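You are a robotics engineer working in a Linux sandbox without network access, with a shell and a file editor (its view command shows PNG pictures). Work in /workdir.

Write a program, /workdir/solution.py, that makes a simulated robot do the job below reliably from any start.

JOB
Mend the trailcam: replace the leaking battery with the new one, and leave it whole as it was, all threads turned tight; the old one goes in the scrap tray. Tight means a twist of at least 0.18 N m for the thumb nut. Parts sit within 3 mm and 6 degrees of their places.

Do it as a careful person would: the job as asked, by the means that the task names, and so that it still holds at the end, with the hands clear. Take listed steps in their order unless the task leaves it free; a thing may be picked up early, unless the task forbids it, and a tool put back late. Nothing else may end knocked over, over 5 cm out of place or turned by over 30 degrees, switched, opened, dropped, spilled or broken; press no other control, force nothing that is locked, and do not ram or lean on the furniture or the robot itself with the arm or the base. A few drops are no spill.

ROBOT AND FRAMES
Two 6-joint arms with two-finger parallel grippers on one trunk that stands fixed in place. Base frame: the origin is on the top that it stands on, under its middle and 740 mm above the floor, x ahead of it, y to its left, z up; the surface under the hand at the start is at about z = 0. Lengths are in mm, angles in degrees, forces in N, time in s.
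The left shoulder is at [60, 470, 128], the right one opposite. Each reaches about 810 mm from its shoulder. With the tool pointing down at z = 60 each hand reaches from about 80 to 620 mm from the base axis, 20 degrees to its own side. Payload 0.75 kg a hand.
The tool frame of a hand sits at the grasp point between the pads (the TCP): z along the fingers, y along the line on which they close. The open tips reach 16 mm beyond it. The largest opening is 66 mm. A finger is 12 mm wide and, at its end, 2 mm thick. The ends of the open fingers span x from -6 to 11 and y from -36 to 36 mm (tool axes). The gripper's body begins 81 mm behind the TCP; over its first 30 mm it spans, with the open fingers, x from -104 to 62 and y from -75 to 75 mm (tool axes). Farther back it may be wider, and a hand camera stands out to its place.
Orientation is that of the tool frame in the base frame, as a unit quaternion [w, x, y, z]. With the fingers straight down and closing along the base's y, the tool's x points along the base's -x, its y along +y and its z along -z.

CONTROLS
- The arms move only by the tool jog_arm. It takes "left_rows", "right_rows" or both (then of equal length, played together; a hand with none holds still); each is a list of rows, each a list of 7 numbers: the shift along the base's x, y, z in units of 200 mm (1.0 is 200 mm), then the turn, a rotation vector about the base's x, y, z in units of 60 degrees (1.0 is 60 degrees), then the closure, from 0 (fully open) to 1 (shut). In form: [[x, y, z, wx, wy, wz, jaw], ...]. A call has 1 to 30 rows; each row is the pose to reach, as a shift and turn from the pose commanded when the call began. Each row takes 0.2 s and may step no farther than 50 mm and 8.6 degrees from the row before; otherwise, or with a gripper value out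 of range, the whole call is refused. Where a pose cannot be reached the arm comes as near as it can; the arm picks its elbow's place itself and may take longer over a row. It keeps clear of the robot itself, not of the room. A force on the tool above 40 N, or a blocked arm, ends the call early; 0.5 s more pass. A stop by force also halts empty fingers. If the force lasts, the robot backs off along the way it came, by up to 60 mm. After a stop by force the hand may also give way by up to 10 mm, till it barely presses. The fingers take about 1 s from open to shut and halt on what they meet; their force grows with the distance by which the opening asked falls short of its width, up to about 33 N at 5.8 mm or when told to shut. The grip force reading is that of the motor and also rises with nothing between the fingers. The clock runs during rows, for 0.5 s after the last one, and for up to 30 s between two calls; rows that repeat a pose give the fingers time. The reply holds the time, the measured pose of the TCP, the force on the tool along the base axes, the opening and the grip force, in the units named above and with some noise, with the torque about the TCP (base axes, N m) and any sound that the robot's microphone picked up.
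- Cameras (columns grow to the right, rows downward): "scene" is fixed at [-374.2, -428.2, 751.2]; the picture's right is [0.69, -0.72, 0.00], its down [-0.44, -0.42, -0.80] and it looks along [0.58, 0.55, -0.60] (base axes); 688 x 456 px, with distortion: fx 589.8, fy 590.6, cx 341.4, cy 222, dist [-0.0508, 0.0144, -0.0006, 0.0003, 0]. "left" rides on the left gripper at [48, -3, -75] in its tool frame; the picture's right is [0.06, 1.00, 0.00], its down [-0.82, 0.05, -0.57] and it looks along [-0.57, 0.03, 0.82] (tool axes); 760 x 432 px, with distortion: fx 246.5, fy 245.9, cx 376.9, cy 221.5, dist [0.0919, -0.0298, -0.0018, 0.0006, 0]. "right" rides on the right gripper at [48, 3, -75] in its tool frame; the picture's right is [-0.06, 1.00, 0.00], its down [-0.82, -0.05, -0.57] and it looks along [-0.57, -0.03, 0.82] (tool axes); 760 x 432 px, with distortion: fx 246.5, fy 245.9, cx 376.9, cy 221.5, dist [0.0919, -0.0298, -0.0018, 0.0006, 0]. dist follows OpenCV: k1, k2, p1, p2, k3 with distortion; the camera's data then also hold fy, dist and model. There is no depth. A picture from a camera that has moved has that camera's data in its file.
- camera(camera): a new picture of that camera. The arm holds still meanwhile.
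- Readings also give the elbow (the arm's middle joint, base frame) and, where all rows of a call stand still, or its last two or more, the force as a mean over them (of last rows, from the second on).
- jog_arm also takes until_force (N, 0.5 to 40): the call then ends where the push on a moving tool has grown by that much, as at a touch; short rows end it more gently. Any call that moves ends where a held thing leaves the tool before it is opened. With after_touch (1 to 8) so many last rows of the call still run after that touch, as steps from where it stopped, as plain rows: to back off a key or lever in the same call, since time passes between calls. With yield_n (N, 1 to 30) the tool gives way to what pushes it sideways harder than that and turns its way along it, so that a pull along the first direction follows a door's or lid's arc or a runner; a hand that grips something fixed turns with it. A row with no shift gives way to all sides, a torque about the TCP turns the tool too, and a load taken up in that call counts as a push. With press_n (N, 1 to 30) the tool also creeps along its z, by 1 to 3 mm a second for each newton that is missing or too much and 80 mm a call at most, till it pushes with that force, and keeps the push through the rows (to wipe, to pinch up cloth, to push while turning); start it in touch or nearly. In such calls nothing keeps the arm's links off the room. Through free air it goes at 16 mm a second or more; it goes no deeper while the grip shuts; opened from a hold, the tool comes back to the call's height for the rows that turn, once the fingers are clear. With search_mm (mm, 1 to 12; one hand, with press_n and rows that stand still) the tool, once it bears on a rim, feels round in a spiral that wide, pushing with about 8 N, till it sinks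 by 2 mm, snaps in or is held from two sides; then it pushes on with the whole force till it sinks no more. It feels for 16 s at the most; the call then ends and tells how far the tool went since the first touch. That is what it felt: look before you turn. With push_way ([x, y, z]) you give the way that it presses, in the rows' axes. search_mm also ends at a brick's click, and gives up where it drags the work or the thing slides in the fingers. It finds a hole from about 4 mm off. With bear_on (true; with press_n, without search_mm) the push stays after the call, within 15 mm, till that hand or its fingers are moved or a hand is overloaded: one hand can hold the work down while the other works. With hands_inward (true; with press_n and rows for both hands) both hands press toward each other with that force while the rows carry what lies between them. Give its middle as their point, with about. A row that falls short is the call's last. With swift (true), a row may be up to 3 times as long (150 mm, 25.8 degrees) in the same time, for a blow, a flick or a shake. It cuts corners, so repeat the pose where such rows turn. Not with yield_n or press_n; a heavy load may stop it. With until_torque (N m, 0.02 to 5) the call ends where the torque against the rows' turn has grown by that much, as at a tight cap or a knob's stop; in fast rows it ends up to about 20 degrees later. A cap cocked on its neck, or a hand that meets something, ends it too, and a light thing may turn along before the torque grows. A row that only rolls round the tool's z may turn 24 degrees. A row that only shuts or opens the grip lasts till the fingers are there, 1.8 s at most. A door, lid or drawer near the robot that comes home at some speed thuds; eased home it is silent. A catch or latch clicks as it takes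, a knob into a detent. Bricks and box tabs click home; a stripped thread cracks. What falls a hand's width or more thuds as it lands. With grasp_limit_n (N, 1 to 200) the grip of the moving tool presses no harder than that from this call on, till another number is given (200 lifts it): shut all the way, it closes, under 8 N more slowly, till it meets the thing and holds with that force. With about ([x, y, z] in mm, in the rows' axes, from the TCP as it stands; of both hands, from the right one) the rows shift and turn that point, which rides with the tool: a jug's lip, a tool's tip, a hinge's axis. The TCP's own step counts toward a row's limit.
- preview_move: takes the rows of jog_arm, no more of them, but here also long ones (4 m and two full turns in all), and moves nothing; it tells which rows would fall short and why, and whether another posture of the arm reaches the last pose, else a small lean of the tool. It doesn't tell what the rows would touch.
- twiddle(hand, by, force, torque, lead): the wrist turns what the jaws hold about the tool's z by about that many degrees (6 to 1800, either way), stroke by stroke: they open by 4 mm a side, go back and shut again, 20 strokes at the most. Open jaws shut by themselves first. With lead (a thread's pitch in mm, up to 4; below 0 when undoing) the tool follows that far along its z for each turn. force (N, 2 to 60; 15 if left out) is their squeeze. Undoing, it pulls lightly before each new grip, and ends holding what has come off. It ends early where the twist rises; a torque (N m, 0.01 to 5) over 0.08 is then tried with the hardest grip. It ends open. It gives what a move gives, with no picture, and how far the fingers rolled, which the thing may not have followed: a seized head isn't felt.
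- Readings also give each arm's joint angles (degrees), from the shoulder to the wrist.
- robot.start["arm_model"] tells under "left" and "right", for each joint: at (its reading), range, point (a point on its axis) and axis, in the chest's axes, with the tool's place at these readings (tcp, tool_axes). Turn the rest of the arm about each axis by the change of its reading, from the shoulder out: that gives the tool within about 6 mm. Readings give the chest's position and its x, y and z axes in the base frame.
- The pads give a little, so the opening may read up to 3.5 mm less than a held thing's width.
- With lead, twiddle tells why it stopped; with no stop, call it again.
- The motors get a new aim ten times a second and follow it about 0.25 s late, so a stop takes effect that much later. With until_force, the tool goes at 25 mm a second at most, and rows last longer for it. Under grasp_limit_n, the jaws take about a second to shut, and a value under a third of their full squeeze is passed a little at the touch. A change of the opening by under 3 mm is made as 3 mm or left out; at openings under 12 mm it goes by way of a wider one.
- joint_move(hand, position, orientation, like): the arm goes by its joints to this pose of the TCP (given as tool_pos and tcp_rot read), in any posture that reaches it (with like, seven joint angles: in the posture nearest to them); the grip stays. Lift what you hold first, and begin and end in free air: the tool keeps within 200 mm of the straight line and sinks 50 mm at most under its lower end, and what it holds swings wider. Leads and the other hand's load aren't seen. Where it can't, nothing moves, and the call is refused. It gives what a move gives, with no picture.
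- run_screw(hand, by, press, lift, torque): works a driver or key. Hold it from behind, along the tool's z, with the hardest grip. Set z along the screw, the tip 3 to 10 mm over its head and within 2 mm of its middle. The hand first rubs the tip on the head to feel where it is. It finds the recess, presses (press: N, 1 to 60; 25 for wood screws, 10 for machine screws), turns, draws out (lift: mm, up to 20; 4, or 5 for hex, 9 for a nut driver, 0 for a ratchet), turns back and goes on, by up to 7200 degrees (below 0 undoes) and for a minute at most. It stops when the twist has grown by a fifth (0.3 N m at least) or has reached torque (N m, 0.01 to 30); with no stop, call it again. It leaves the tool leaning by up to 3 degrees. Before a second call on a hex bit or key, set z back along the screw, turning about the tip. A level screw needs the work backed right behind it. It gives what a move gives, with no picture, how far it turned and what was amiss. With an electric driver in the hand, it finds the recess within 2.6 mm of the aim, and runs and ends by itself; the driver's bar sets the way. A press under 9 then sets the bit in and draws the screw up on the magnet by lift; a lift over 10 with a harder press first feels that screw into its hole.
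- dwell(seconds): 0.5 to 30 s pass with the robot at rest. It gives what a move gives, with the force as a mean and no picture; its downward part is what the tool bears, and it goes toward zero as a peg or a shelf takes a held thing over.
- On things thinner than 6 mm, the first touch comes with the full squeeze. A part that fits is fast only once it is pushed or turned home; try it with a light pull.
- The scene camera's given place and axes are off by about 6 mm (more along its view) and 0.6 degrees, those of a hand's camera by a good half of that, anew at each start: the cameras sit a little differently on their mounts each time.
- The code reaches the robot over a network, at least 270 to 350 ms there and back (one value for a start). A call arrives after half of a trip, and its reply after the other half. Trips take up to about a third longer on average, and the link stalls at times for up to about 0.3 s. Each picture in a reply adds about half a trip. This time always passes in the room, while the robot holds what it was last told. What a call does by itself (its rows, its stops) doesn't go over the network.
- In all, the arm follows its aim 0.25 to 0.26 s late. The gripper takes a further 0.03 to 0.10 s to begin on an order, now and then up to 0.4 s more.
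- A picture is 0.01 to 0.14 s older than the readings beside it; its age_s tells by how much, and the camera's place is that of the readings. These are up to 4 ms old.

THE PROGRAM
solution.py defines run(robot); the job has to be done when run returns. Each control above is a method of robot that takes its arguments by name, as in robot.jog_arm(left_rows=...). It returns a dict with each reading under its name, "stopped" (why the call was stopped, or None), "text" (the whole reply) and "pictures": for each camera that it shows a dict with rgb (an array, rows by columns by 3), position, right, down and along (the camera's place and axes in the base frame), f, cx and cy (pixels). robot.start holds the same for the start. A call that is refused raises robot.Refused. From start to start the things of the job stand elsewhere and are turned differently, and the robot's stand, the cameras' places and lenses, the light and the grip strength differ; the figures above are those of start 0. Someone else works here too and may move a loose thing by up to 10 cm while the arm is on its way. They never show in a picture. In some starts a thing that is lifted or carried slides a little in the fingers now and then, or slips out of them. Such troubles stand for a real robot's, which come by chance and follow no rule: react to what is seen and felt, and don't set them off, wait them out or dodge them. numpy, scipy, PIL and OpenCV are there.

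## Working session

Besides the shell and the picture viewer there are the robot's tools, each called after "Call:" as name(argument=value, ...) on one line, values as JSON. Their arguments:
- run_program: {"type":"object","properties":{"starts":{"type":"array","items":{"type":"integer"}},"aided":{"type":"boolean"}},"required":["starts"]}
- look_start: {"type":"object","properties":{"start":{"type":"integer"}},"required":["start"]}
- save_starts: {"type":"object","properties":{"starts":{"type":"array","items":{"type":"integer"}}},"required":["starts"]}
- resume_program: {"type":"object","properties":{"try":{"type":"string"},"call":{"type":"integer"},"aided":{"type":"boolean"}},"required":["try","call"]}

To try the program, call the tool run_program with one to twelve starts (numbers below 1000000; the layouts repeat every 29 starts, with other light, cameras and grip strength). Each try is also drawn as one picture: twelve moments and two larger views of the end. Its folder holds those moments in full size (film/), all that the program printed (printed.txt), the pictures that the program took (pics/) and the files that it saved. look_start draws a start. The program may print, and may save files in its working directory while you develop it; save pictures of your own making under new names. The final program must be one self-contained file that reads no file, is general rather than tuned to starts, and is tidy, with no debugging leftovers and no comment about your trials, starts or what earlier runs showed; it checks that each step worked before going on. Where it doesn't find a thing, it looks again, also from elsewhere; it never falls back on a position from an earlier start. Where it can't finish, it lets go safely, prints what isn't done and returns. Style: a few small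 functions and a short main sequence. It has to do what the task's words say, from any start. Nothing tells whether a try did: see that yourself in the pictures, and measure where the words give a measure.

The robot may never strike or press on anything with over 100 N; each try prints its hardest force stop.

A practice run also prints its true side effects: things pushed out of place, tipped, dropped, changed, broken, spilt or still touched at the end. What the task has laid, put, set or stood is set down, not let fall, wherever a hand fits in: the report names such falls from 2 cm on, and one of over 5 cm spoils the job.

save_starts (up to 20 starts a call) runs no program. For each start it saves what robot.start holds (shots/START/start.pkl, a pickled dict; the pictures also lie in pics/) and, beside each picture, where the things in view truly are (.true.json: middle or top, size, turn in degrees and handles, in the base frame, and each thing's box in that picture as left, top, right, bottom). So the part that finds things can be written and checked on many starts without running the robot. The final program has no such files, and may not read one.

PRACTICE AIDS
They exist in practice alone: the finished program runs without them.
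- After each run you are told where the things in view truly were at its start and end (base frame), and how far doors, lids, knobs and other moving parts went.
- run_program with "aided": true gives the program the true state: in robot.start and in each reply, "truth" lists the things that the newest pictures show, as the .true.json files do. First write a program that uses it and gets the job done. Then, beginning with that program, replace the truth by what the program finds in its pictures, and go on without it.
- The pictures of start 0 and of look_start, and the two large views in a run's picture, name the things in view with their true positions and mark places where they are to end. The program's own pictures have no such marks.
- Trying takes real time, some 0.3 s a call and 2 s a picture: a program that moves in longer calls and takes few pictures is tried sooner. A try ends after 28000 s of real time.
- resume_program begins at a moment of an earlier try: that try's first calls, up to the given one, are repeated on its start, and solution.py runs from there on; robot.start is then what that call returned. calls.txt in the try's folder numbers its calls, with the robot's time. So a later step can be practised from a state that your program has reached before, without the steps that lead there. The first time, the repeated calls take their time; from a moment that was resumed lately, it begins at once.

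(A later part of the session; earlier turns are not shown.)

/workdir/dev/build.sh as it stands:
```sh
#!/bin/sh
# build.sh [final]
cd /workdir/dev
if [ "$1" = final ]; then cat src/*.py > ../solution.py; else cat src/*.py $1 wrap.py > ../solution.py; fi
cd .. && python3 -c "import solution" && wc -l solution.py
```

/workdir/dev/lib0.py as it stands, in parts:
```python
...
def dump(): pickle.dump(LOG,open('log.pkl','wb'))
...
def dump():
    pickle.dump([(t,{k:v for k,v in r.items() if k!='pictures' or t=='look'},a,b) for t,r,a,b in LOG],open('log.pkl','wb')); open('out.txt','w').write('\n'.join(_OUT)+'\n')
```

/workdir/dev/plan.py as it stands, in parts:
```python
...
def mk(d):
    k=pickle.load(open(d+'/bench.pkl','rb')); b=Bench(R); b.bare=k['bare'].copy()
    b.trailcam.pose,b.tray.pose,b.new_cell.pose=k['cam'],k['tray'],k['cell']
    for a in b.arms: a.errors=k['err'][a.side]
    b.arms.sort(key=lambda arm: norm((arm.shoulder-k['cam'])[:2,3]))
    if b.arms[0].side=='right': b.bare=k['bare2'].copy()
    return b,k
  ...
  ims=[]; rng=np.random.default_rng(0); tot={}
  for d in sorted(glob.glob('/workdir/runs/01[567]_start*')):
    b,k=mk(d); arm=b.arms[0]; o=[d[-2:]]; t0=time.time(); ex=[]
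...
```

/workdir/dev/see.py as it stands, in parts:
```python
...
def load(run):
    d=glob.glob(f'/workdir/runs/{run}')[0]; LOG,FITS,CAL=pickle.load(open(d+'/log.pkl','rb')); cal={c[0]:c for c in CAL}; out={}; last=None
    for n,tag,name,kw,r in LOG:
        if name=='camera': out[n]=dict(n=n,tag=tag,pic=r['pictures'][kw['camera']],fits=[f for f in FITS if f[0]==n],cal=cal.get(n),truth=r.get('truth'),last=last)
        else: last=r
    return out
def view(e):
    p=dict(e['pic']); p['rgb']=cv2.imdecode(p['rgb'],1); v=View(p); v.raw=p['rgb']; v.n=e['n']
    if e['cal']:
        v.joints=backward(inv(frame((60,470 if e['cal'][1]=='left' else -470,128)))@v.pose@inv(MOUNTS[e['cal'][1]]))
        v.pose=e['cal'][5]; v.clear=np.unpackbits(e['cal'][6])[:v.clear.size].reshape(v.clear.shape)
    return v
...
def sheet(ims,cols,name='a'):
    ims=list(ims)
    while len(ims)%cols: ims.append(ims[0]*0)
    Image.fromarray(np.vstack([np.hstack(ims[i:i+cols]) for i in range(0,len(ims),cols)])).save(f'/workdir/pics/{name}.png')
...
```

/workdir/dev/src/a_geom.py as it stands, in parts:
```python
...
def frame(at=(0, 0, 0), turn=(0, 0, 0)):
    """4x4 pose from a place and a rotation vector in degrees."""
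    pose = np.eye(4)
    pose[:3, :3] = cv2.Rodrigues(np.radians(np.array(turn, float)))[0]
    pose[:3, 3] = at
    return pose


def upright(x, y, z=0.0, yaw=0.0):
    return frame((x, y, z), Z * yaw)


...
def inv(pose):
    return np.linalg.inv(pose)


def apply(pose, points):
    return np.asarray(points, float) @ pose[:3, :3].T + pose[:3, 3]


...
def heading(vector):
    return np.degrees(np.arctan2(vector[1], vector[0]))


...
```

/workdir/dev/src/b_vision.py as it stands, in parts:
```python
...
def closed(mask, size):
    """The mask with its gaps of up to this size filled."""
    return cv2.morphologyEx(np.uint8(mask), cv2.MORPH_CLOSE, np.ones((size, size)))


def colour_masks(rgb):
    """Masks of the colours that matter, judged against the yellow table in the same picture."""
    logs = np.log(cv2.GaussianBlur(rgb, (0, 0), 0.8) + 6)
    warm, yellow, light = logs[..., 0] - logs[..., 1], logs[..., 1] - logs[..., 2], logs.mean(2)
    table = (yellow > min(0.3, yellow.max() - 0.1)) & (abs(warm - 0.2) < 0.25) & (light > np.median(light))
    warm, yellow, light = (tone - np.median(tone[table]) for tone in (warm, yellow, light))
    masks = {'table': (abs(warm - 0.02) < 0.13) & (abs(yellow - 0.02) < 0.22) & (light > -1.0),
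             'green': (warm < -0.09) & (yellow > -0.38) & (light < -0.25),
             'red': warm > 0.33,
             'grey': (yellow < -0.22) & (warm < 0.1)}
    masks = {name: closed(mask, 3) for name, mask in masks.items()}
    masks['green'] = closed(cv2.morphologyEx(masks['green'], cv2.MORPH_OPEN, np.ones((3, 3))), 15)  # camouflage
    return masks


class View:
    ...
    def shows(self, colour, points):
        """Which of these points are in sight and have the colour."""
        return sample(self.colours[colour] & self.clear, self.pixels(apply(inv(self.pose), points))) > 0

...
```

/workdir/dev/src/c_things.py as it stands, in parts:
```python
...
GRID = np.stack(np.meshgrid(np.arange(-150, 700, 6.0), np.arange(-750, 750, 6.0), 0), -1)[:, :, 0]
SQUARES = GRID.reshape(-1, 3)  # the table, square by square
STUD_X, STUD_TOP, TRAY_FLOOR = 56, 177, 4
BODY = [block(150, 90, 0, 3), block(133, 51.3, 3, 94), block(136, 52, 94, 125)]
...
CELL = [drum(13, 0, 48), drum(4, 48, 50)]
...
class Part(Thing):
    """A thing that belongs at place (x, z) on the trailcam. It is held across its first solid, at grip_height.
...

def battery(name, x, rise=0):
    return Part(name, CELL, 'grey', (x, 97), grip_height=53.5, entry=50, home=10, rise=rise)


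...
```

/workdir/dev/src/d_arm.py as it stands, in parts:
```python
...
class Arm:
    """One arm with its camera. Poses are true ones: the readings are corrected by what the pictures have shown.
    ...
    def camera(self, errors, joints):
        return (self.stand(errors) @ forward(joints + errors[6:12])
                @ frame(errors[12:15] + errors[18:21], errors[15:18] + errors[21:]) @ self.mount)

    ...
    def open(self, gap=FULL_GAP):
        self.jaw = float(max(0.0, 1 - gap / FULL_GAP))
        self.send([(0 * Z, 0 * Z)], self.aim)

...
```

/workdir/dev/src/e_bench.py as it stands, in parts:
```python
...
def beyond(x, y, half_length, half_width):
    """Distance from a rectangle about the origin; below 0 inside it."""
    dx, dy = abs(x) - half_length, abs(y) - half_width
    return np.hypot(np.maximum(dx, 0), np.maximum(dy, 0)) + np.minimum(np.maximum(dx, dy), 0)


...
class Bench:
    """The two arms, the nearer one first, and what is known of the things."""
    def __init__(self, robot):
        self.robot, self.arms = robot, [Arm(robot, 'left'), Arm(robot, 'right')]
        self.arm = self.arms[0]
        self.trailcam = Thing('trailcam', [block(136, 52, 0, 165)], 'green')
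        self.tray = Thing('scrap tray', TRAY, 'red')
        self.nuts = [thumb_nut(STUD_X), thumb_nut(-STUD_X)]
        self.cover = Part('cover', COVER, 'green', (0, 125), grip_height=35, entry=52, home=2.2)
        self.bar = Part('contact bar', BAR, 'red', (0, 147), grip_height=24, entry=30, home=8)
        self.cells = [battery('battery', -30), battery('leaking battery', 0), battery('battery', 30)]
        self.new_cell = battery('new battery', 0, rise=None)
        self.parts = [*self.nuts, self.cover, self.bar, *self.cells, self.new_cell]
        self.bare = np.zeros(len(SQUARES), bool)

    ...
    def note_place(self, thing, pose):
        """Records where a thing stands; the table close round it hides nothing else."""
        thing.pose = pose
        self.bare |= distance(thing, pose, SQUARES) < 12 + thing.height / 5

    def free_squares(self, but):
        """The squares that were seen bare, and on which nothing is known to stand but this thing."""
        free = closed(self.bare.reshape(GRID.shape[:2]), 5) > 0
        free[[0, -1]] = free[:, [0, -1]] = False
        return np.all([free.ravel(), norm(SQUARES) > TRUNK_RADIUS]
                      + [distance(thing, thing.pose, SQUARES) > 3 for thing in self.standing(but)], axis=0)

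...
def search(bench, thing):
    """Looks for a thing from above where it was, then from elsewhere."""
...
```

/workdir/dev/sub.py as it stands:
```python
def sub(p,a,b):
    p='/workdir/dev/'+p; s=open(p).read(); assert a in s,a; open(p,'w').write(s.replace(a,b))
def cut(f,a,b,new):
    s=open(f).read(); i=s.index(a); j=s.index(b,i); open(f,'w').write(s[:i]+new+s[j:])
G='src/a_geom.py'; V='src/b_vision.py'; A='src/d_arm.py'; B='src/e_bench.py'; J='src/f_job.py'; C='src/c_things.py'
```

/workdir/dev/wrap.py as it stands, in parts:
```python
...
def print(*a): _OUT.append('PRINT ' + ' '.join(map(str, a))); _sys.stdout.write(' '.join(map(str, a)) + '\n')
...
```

View /workdir/pics/a.png

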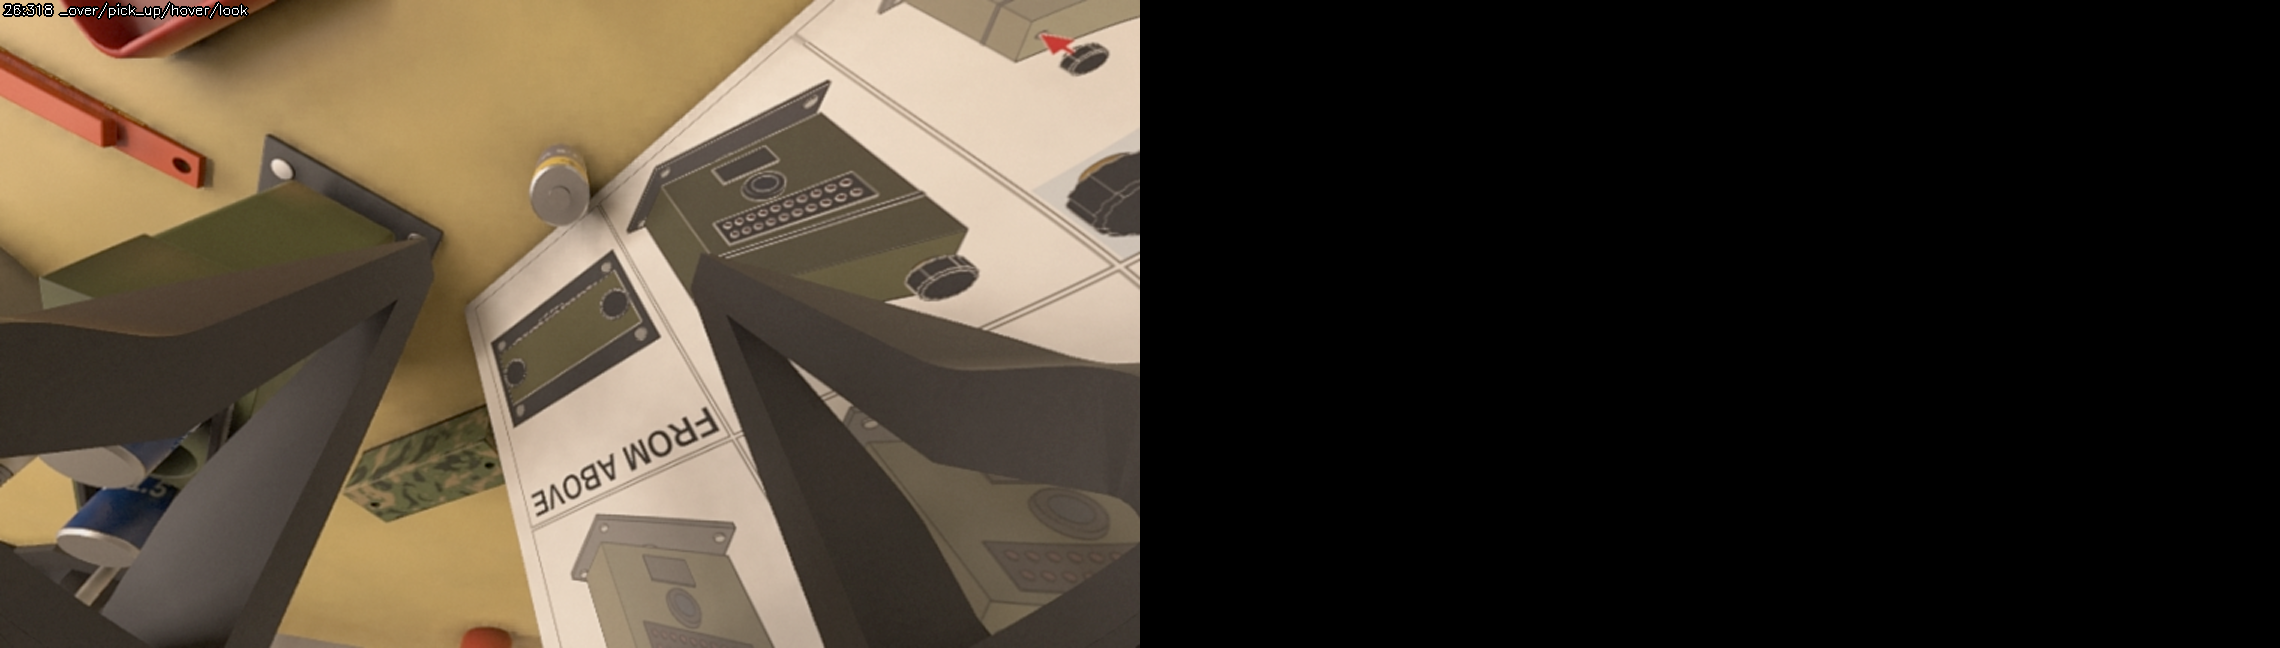

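```bash
cd /workdir/dev; cat see.py; grep -n "PICTURE" ../runs/018_start26/out.txt | head -14; python3 see.py 018_start26 tag=look_round masks s=0.5 c=2
```

```text
"""see.py RUN [n n n | tag=regex] [crop=l,t,r,b] [s=scale] [c=cols] [masks] [raw]"""
import sys,re,glob,pickle
exec(''.join(open(f).read() for f in sorted(glob.glob('/workdir/dev/src/*.py'))))
from PIL import Image
np.set_printoptions(precision=2,suppress=True,linewidth=200)
def load(run):
    d=glob.glob(f'/workdir/runs/{run}')[0]; LOG,FITS,CAL=pickle.load(open(d+'/log.pkl','rb')); cal={c[0]:c for c in CAL}; out={}; last=None
    for n,tag,name,kw,r in LOG:
        if name=='camera': out[n]=dict(n=n,tag=tag,pic=r['pictures'][kw['camera']],fits=[f for f in FITS if f[0]==n],cal=cal.get(n),truth=r.get('truth'),last=last)
        else: last=r
    return out
def view(e):
    p=dict(e['pic']); p['rgb']=cv2.imdecode(p['rgb'],1); v=View(p); v.raw=p['rgb']; v.n=e['n']
    if e['cal']:
        v.joints=backward(inv(frame((60,470 if e['cal'][1]=='left' else -470,128)))@v.pose@inv(MOUNTS[e['cal'][1]]))
        v.pose=e['cal'][5]; v.clear=np.unpackbits(e['cal'][6])[:v.clear.size].reshape(v.clear.shape)
    return v
def maskim(v):
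    im=np.full(v.raw.shape,200,np.uint8)
    for k,c in(('table',(230,200,60)),('green',(0,160,0)),('red',(255,0,0)),('grey',(0,0,0))): im[v.colours[k]>0]=c
    im[v.clear==0]//=2; return im
def tile(v,pts=(),s=1,crop=(0,0,760,432),text='',img=None):
    l,t,r,b=crop; img=((v.raw/255)**.75*255).astype(np.uint8) if img is None else img
    im=cv2.resize(img[t:b,l:r],None,fx=s,fy=s,interpolation=cv2.INTER_CUBIC)
    for u in pts:
        u=np.round((u-(l,t)+.5)*s-1).astype(int)
        if 0<=u[0]<im.shape[1] and 0<=u[1]<im.shape[0]: im[u[1]:u[1]+2,u[0]:u[0]+2]=(0,255,255)
    cv2.putText(im,text,(3,14),0,.45,(0,0,0),3); cv2.putText(im,text,(3,14),0,.45,(255,255,255),1); return im
def sheet(ims,cols,name='a'):
    ims=list(ims)
    while len(ims)%cols: ims.append(ims[0]*0)
    Image.fromarray(np.vstack([np.hstack(ims[i:i+cols]) for i in range(0,len(ims),cols)])).save(f'/workdir/pics/{name}.png')
if __name__=='__main__':
    o=dict(a.split('=',1) for a in sys.argv[2:] if '=' in a); ims=[]
    for run in sys.argv[1].split(','):
      E=load(run); ns=[int(a) for a in sys.argv[2:] if a.isdigit()]+[n for n in E if 'tag' in o and re.search(o['tag'],E[n]['tag'])]
      crop=tuple(map(int,o.get('crop','0,0,760,432').split(','))); s=float(o.get('s',1))
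      for n in ns[:int(o.get('max',99))]:
        e=E[n]; v=view(e); f=max(e['fits'],key=lambda f:f[1]) if e['fits'] and 'best' in sys.argv else e['fits'][-1] if e['fits'] else None
        ims.append(tile(v,f[2] if f and 'raw' not in sys.argv else (),s,crop,f"{run[9:]}:{n} {e['tag'][-24:]} "+('%.2f'%f[1] if f else '')))
        if 'masks' in sys.argv: ims.append(tile(v,(),s,crop,'',maskim(v)))
    sheet(ims,int(o.get('c',2)),o.get('o','a'))
16:6 prepare/use/survey/find_mount PICTURE left
20:9 prepare/use/survey/look_round/look PICTURE left
23:11 prepare/use/survey/look_round/look PICTURE left
26:13 prepare/use/survey/look_round/look PICTURE left
29:15 prepare/use/survey/look_round/look PICTURE left
32:17 prepare/use/survey/look_round/look PICTURE left
33:18 prepare/use/survey/find_mount PICTURE left
103:20 prepare/use/survey/look PICTURE left
109:22 prepare/use/survey/look PICTURE left
114:24 prepare/use/survey/look PICTURE left
119:26 prepare/use/survey/look PICTURE left
124:28 prepare/use/survey/look PICTURE left
129:30 prepare/use/survey/look PICTURE left
282:99 remove/put_aside/set_down/check_hold/look PICTURE left
```

View /workdir/pics/a.png

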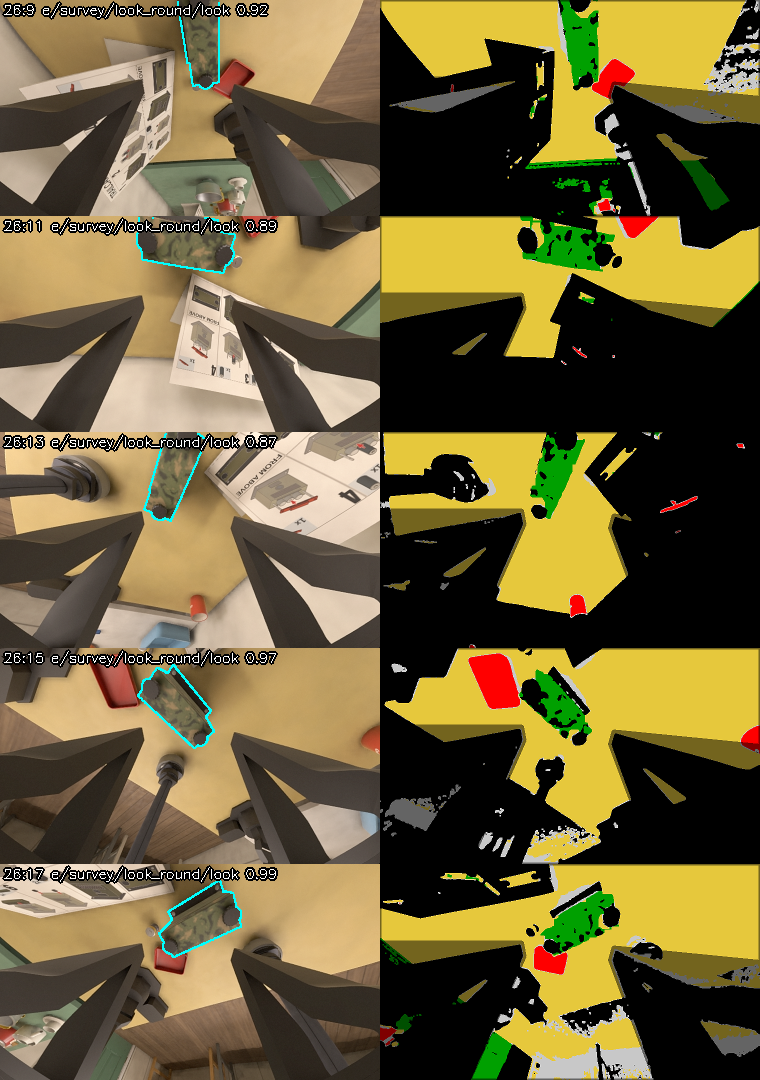

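```bash
cd /workdir/dev; grep -n "^27[0-9] " ../runs/018_start27/out.txt | cut -c1-120; sed -n 272,278p ../runs/018_start27/calls.txt | cut -c1-100; cp -r src old/v3; python3 - <<'E'
from sub import *
sub(C,"""def battery(name, x, rise=0):
    return Part(name, CELL, 'grey', (x, 97), grip_height=53.5, entry=50, home=10, rise=rise)
""","""def battery(name, x, grip_height=53.5, rise=0):
    cell = Part(name, CELL, 'grey', (x, 97), grip_height, entry=50, home=20, rise=rise)
    cell.grip[0, 3] = -PAD_MIDDLE
    return cell
""")
sub(C,"STUD_X, STUD_TOP, TRAY_FLOOR = 56, 177, 4","STUD_X, STUD_TOP, TRAY_FLOOR, PAD_MIDDLE = 56, 177, 4, 3")
sub(B,"battery('new battery', 0, rise=None)","battery('new battery', 0, grip_height=40, rise=None)")
E
./build.sh; python3 see.py 018_start13,018_start27,018_start8 tag=pick_up/look raw s=1 c=2 max=3 crop=180,0,580,300
```

```text
691:270 scrap/set_down/move t=586.5 l p=[77.8, 239.0, 57.4] j7=-38.8 F=[0.7, -4.1, 2.4] Tz=-0.04 gap=24.6/33.0 
694:271 scrap/set_down/let_go/open t=587.7 l p=[77.7, 238.7, 57.3] j7=-38.8 F=[0.5, -4.2, -0.1] Tz=0.06 gap=39.8/0.0 
695:272 scrap/set_down/let_go/move t=590.1 l p=[76.1, 239.4, 81.5] j7=-38.6 F=[-0.1, -3.6, -1.5] Tz=0.09 gap=39.8/0.0 
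697:273 scrap/open t=591.6 l p=[76.4, 239.7, 81.6] j7=-38.8 F=[-1.1, 3.0, -1.8] Tz=-0.04 gap=65.8/0.1 
698:274 scrap/travel/move t=593.6 l p=[84.9, 256.6, 155.5] j7=-42.2 F=[2.2, -3.5, 0.7] Tz=-0.03 gap=65.8/0.0 
700:275 scrap/look PICTURE left
703:276 fit/take/pick_up/open t=595.2 l p=[84.9, 256.6, 155.5] j7=-42.2 F=[2.2, -4.6, 1.2] Tz=-0.03 gap=65.8/0.0 
704:277 take/pick_up/hover/travel/move t=597.2 l p=[82.7, 257.7, 213.0] j7=-41.8 F=[-0.7, 1.9, -2.1] Tz=-0.01 gap=65.8/0
706:278 take/pick_up/hover/travel/move t=600.6 l p=[292.1, 58.9, 218.3] j7=-4.9 F=[1.1, -2.1, 1.9] Tz=-0.06 gap=65.8/0.1
708:279 take/pick_up/hover/travel/move t=602.7 l p=[290.5, 56.6, 150.8] j7=-4.9 F=[3.0, -2.8, -1.3] Tz=0.0 gap=65.8/0.1 
272 590.1 s jog_arm
273 591.6 s jog_arm
274 593.6 s jog_arm
275 594.0 s camera
276 595.2 s jog_arm
277 597.2 s jog_arm
278 600.6 s jog_arm
1263 solution.py
```

View /workdir/pics/a.png

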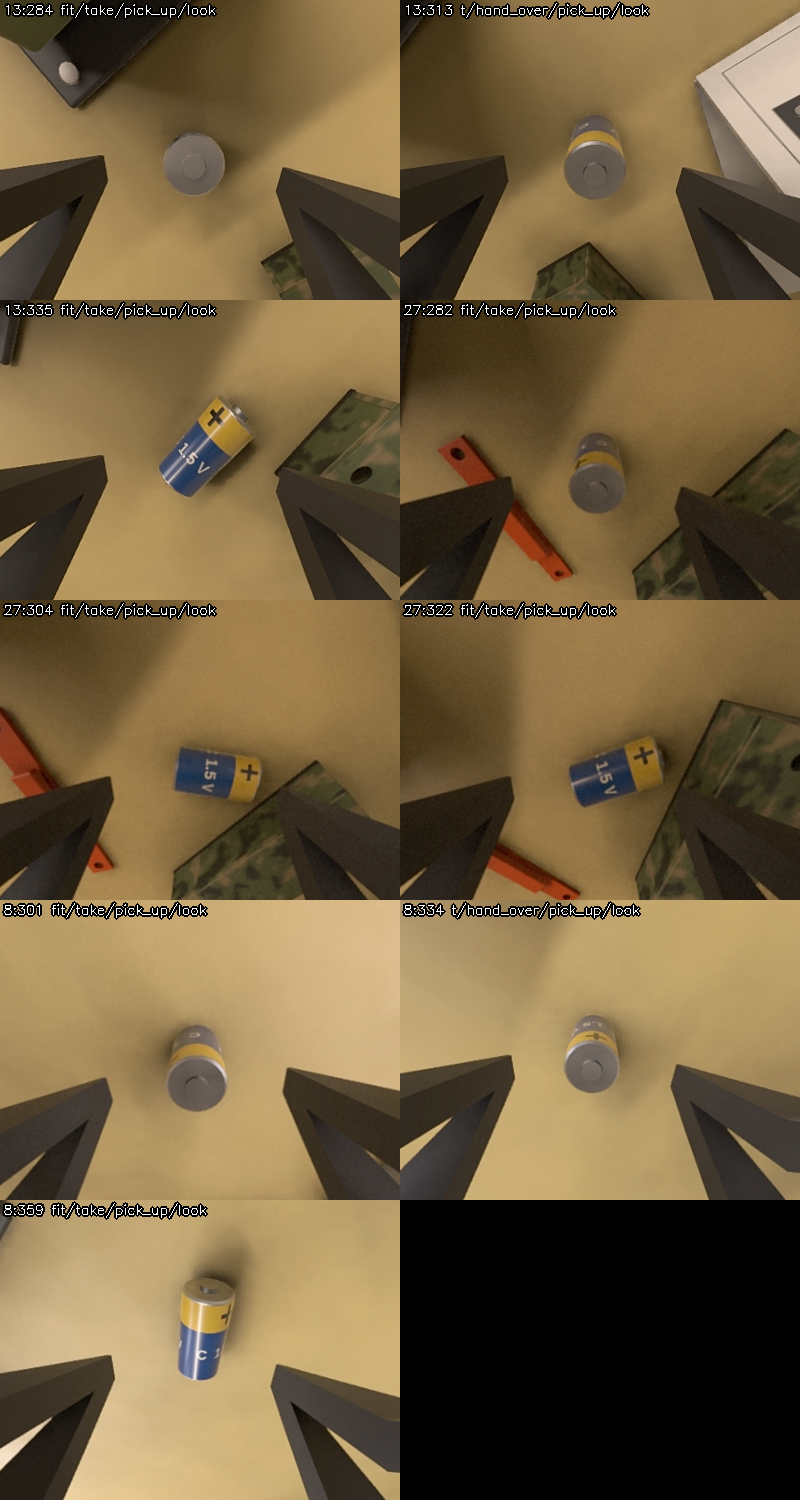

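Call:
run_program(starts=[27,13,8], aided=true)

```text
start 27: the program ran to its end; ended at 1482 s after 701 calls; force stops 0; side effects: none; picture: runs/019_start27/film.png
truly, at the start (base frame, mm): new battery middle [287.0, 46.0, 25.0], turned -14.0 degrees; top cover middle [140.0, 70.0, 145.0], turned -90.0 degrees; thumb nut middle [140.0, 126.0, 174.0], turned -90.0 degrees; thumb nut middle [140.0, 14.0, 174.0], turned -90.0 degrees; cam scrap top [75.0, 225.0, 4.0], turned -170.0 degrees; leaflet middle [354.0, 383.0, 133.0], turned -98.0 degrees; mug middle [498.0, -443.0, 48.0], turned -60.0 degrees; scrap tray middle [75.0, 225.0, 13.0], turned -170.0 degrees
truly, at the end (base frame, mm): top cover middle [140.0, 70.0, 145.0], turned -90.0 degrees; thumb nut middle [140.0, 126.0, 174.0], turned 124.0 degrees; thumb nut middle [140.0, 14.0, 174.0], turned 30.0 degrees; leaking battery middle [74.0, 224.0, 29.0], turned -120.0 degrees; cam scrap top [75.0, 225.0, 4.0], turned -170.0 degrees; leaflet middle [354.0, 383.0, 133.0], turned -98.0 degrees; mug middle [498.0, -443.0, 48.0], turned -60.0 degrees; scrap tray middle [75.0, 225.0, 13.0], turned -170.0 degrees
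remove cover: stopped in row 10 (left hand): the held thing left the tool; the commanded pose is now the measured one
The trailcam is mended.

start 13: the program ran to its end; ended at 1468 s after 677 calls; force stops 0; side effects: none; picture: runs/019_start13/film.png
truly, at the start (base frame, mm): new battery middle [242.0, 32.0, 25.0], turned 63.0 degrees; top cover middle [140.0, 70.0, 145.0], turned -90.0 degrees; thumb nut middle [140.0, 126.0, 174.0], turned -90.0 degrees; thumb nut middle [140.0, 14.0, 174.0], turned -90.0 degrees; cam scrap top [14.0, 304.0, 4.0], turned -98.0 degrees; leaflet middle [391.0, 383.0, 133.0], turned -96.0 degrees; mug middle [498.0, -443.0, 48.0], turned -60.0 degrees
truly, at the end (base frame, mm): top cover middle [140.0, 70.0, 145.0], turned -90.0 degrees; thumb nut middle [140.0, 126.0, 174.0], turned 128.0 degrees; thumb nut middle [140.0, 14.0, 174.0], turned 126.0 degrees; leaking battery middle [14.0, 303.0, 29.0], turned -109.0 degrees; cam scrap top [14.0, 304.0, 4.0], turned -98.0 degrees; leaflet middle [391.0, 383.0, 133.0], turned -96.0 degrees; mug middle [498.0, -443.0, 48.0], turned -60.0 degrees; scrap tray middle [14.0, 304.0, 13.0], turned -98.0 degrees
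The trailcam is mended.

start 8: the program ran to its end; ended at 1512 s after 697 calls; force stops 0; side effects: none; picture: runs/019_start8/film.png
truly, at the start (base frame, mm): new battery middle [143.0, -161.0, 25.0], turned -46.0 degrees; top cover middle [140.0, 70.0, 145.0], turned -90.0 degrees; thumb nut middle [140.0, 126.0, 174.0], turned -90.0 degrees; thumb nut middle [140.0, 14.0, 174.0], turned -90.0 degrees; cam scrap top [83.0, 251.0, 4.0], turned 7.0 degrees; leaflet middle [434.0, 401.0, 133.0], turned -91.0 degrees; mug middle [498.0, -443.0, 48.0], turned -60.0 degrees; scrap tray middle [83.0, 251.0, 13.0], turned 7.0 degrees
truly, at the end (base frame, mm): top cover middle [139.0, 70.0, 145.0], turned -90.0 degrees; thumb nut middle [140.0, 126.0, 174.0], turned 130.0 degrees; thumb nut middle [140.0, 14.0, 174.0], turned 135.0 degrees; leaking battery middle [82.0, 251.0, 29.0], turned -82.0 degrees; leaflet middle [434.0, 401.0, 133.0], turned -91.0 degrees; mug middle [498.0, -443.0, 48.0], turned -60.0 degrees; scrap tray middle [83.0, 251.0, 13.0], turned 7.0 degrees
The trailcam is mended.
```

```bash
cd /workdir/dev; cat slides.py; n=$(grep -n "PRINT remove cover" ../runs/019_start27/out.txt | head -1 | cut -d: -f1); sed -n "$((n-12)),$((n+50))p" ../runs/019_start27/out.txt | grep -v "# move" | cut -c1-200
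```

```text
"""lists true events: slides in the hand, things that moved while not held"""
import sys,glob,pickle,numpy as np
np.set_printoptions(precision=1,suppress=True)
for d in sorted(sum([glob.glob(f'/workdir/runs/{a}') for a in sys.argv[1:]],[])):
    LOG=pickle.load(open(d+'/log.pkl','rb'))[0]; last=None; known={}; ev=[]; held_since={}
    for n,tag,name,kw,r in LOG:
        tr=[t for t in r.get('truth') or [] if 'centre' in t]
        if r.get('stopped') and 'torque grew' not in r['stopped']: ev.append(f"{n} {tag} STOP {r['stopped'][:90]}")
        for k in r:
            if 'sound' in k or 'hear' in k: ev.append(f'{n} {tag} {k} {r[k]}')
        if 'left_tool_pos' not in r: continue
        cur=None
        for s in('left','right'):
            p=np.array(r[s+'_tool_pos'])
            if r[s+'_grip_force']>10 and r[s+'_finger_gap']>5 and tr:
                t=min(tr,key=lambda t:np.linalg.norm(t['centre']-p+(0,0,15)))
                cur=(t['name'],t['centre']-p,t['tilt'],p)
        if cur and last and cur[0]==last[0]:
            dd=cur[1]-last[1]; mv=np.linalg.norm(cur[3]-last[3])
            if abs(dd[2])>1.9+.012*mv or abs(cur[2]-last[2])>2: ev.append(f'{n} {tag} slide {cur[0]} {dd} tilt {last[2]}->{cur[2]} z {cur[3][2]}')
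        last=cur
        for t in tr:
            if t['name'] in('battery','thumb nut'): continue
            c=np.array(t['centre']); k=known.get(t['name'])
            if k is not None and np.linalg.norm(c-k[0])>6 and not(cur and cur[0]==t['name']): ev.append(f"{n} {tag} moved {t['name']} {k[0]} (seen {k[1]}) -> {c} tilt {t['tilt']}")
            known[t['name']]=c,n
    print(d[14:],*ev,sep='\n   ')
198 remove/take/grasp/settle/move t=439.9 l p=[143.6, 84.2, 158.6] j7=-17.5 F=[0.4, 0.7, -2.9] Tz=0.02 gap=66.1/0.1 
199 remove/take/grasp/settle/move t=441.6 l p=[143.0, 85.1, 158.2] j7=-17.2 F=[1.4, -4.3, -1.5] Tz=-0.05 gap=66.1/0.0 
200 remove/take/grasp/settle/move t=443.2 l p=[143.7, 83.8, 162.0] j7=-17.5 F=[2.5, -7.4, 1.3] Tz=-0.04 gap=66.1/0.1 
201 remove/take/grasp/settle/move t=444.9 l p=[143.4, 84.9, 160.3] j7=-17.4 F=[1.8, -5.4, 0.7] Tz=-0.05 gap=66.1/0.1 
      # settle bias [-0.02 -0.25  0.13 -0.09 -0.29 -0.03] slack [0.13 0.58 0.48 0.1  0.13 0.1 ]
202 remove/take/grasp/close_on/shut t=446.6 l p=[143.4, 84.9, 160.4] j7=-17.3 F=[1.6, -5.0, -0.8] Tz=-0.03 gap=51.0/33.2 
203 remove/take/lift/move t=449.7 l p=[143.6, 84.4, 197.7] j7=-17.1 F=[-0.8, -1.7, -0.7] Tz=0.0 gap=0.0/19.7 {'stopped': 'stopped in row 10 (left hand): the held thing left the tool; the commanded pos
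      T ('top cover', '[141.0, 69.0, 145.0]', -90.0, 0)
PRINT remove cover: stopped in row 10 (left hand): the held thing left the tool; the commanded pose is now the measured one
204 recover/open t=451.0 l p=[143.6, 84.4, 197.7] j7=-17.1 F=[0.7, -0.3, 0.3] Tz=0.01 gap=5.9/0.0 
205 recover/move t=455.4 l p=[144.5, 82.7, 265.6] j7=-17.0 F=[0.4, 1.3, -2.7] Tz=-0.02 gap=5.9/0.1 
206 recover/reset_aim t=456.5 l p=[144.5, 82.7, 265.7] j7=-17.0 F=[-1.5, 0.9, -2.0] Tz=0.01 gap=5.9/0.1 
207 recover/feel/travel/move t=458.1 l p=[143.4, 86.3, 248.7] j7=-17.3 F=[0.0, 2.4, -2.2] Tz=-0.05 gap=5.9/0.1 
208 recover/feel/shut t=459.4 l p=[143.9, 85.8, 248.6] j7=-17.3 F=[0.6, -2.1, -0.3] Tz=0.0 gap=0.0/26.0 
209 recover/feel/settle/move t=461.0 l p=[143.8, 85.5, 242.2] j7=-17.3 F=[0.0, 1.3, -2.0] Tz=-0.01 gap=0.0/25.4 
      # settle bias [ 0.    0.02  0.02 -0.03 -0.16 -0.01] slack [0.13 0.59 0.5  0.12 0.24 0.1 ]
210 recover/feel/lower/move t=463.0 l p=[143.4, 84.6, 237.2] j7=-17.3 F=[-0.3, 0.8, -1.6] Tz=0.01 gap=0.0/25.7 
211 recover/feel/lower/move t=465.0 l p=[143.5, 84.8, 233.3] j7=-17.4 F=[1.9, -7.2, 3.0] Tz=-0.02 gap=0.0/25.8 
212 recover/feel/lower/move t=467.0 l p=[143.6, 84.5, 229.3] j7=-17.5 F=[2.5, -9.7, 4.0] Tz=0.02 gap=0.0/25.9 
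213 recover/feel/lower/move t=469.0 l p=[143.4, 85.5, 221.5] j7=-17.2 F=[2.2, -4.5, -0.5] Tz=-0.01 gap=0.0/26.2 
214 recover/feel/lower/move t=471.1 l p=[143.1, 84.5, 214.2] j7=-17.2 F=[1.8, -7.7, 3.5] Tz=0.0 gap=0.0/25.8 
215 recover/feel/lower/move t=473.0 l p=[142.9, 85.4, 206.6] j7=-17.3 F=[-2.3, 5.4, -4.4] Tz=0.07 gap=0.0/25.4 
216 recover/feel/lower/move t=475.1 l p=[143.3, 84.3, 200.1] j7=-17.4 F=[-2.0, 3.2, -2.7] Tz=0.05 gap=0.0/26.1 
217 recover/feel/lower/move t=477.0 l p=[142.9, 85.6, 193.0] j7=-17.5 F=[-1.8, 7.4, -4.9] Tz=0.07 gap=0.0/25.8 
218 recover/feel/lower/move t=479.0 l p=[143.6, 85.1, 189.2] j7=-17.2 F=[-0.3, 0.9, -2.4] Tz=-0.01 gap=0.0/26.2 
219 recover/feel/lower/move t=481.0 l p=[143.0, 85.1, 186.1] j7=-17.2 F=[-1.4, 4.8, -4.0] Tz=0.0 gap=0.0/25.4 
220 recover/feel/lower/move t=483.1 l p=[142.7, 84.7, 184.2] j7=-17.2 F=[-1.2, 5.5, -1.5] Tz=-0.02 gap=0.0/25.7 
221 recover/feel/lower/move t=485.1 l p=[142.8, 84.3, 184.2] j7=-17.1 F=[-1.0, 5.4, -0.9] Tz=0.02 gap=0.0/26.0 
222 recover/feel/lower/move t=487.0 l p=[142.8, 84.3, 184.2] j7=-17.2 F=[-1.8, 7.7, -0.5] Tz=0.05 gap=0.0/25.5 
      # lower left 0.0
223 recover/feel/move t=488.8 l p=[143.7, 83.9, 201.3] j7=-17.3 F=[0.4, -0.6, 0.3] Tz=0.02 gap=0.0/25.9 
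      # feel cover rise 0
224 remove/take/travel/move t=490.4 l p=[143.2, 84.8, 192.0] j7=-17.3 F=[-0.6, 1.9, -1.1] Tz=0.0 gap=0.0/25.9 
225 remove/take/grasp/open t=492.3 l p=[143.2, 84.8, 192.0] j7=-17.3 F=[-0.5, 1.0, -1.9] Tz=-0.03 gap=66.1/0.1 
226 remove/take/grasp/settle/move t=493.9 l p=[142.9, 85.0, 190.7] j7=-17.3 F=[-1.5, 5.2, -4.1] Tz=0.01 gap=66.1/0.1 
      # settle bias [ 0.    0.02  0.02 -0.03 -0.18 -0.01] slack [0.13 0.59 0.5  0.12 0.25 0.1 ]
227 remove/take/grasp/move t=496.5 l p=[142.9, 85.0, 159.8] j7=-17.4 F=[-1.4, 4.0, -3.8] Tz=0.04 gap=66.1/0.1 
228 remove/take/grasp/settle/move t=498.2 l p=[143.3, 84.0, 161.2] j7=-17.4 F=[-1.5, -0.1, -0.2] Tz=0.0 gap=66.1/0.1 
```

```bash
cd /workdir/dev; cat > bare.py <<'E'
from see import *
import os
def survey_views(d):
    E=load(d.split('/')[-1]); ns=[n for n in E if re.search('prepare/use/survey/(look_round/)?look',E[n]['tag']) and E[n]['cal'][1]=='left']
    k=pickle.load(open(d+'/bench.pkl','rb'))
    class R: start={}
    a=Arm(R,'left'); a.mount=E[ns[-1]]['cal'][4]; a.errors=k['err']['left']; vs=[view(E[n]) for n in ns]
    for v in vs: v.pose=a.camera(a.errors,v.joints)
    tr={t['name']:t for n in E for t in E[n]['truth'] or []}
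    return vs,k,tr
if __name__=='__main__':
  ims=[]
  for d in sorted(glob.glob('/workdir/runs/01[567]_start*')):
    vs,k,tr=survey_views(d)
    class R: start={}
    b=Bench(R)
    for v in vs: b.bare|=v.shows('table',SQUARES)
    raw=b.bare.copy()
    for t,p in ((b.trailcam,k['cam']),(b.tray,k['tray']),(b.new_cell,k['cell'])): b.note_place(t,p)
    k['bare']=b.bare.copy(); pickle.dump(k,open(d+'/bench.pkl','wb'))
    sh=np.array([60,470,0]); c=np.array(tr['top cover']['centre'])*(1,1,0); m=k['cam'][:3,3]*(1,1,0)
    T=frame(m,Z*(heading(m-sh)-heading(c-sh)))@frame(-c); L=T@upright(*tr['leaflet']['centre'][:2],0,tr['leaflet']['yaw'])
    x,y,_=apply(inv(L),SQUARES).T; dd=beyond(x,y,210,96.5); free=b.free_squares(None)
    im=np.zeros((len(SQUARES),3),np.uint8); im[raw]=(0,0,160); im[free]=170; im[abs(dd)<3]=(255,0,0); im[free&(dd<-3)]=(255,255,0)
    im=cv2.resize(np.ascontiguousarray(im.reshape(*GRID.shape[:2],3)[60:].transpose(1,0,2)[::-1,::-1]),None,fx=1.6,fy=1.6,interpolation=0)
    cv2.putText(im,d[-2:],(260,20),0,.6,(0,0,0),2); ims.append(im); print(d[-2:],int(-dd[free].min()),end='; ')
  sheet(ims,6)
E
python3 - <<'E'
from sub import *
sub(V,"""    masks = {name: closed(mask, 3) for name, mask in masks.items()}
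    masks['green'] = closed(cv2.morphologyEx(masks['green'], cv2.MORPH_OPEN, np.ones((3, 3))), 15)  # camouflage
""","""    masks = {name: closed(mask, 3) for name, mask in masks.items()}
    masks['green'] = closed(1 - closed(1 - masks['green'], 3), 15)  # camouflage
    _, labels, sizes, _ = cv2.connectedComponentsWithStats(masks['table'], connectivity=4)
    masks['table'] &= np.isin(labels, labels[closed(1 - masks['table'], 35) == 0])  # not the leaflet's drawings
""")
sub(V,"""    _, labels, sizes, _ = cv2.connectedComponentsWithStats(masks['table'], connectivity=4)
""","""    _, labels = cv2.connectedComponents(masks['table'], connectivity=4)
""")
E
python3 bare.py
```

```text
29 4; 30 7; 31 33; 32 96; 33 2; 34 1; 35 1; 36 6; 37 6; 38 6; 39 2; 40 4; 41 4; 42 10; 43 2; 44 9; 45 9; 46 2; 47 5; 48 3; 49 95; 50 4; 51 2; 52 1; 53 65; 54 3; 55 17; 56 18; 57 6; 
```

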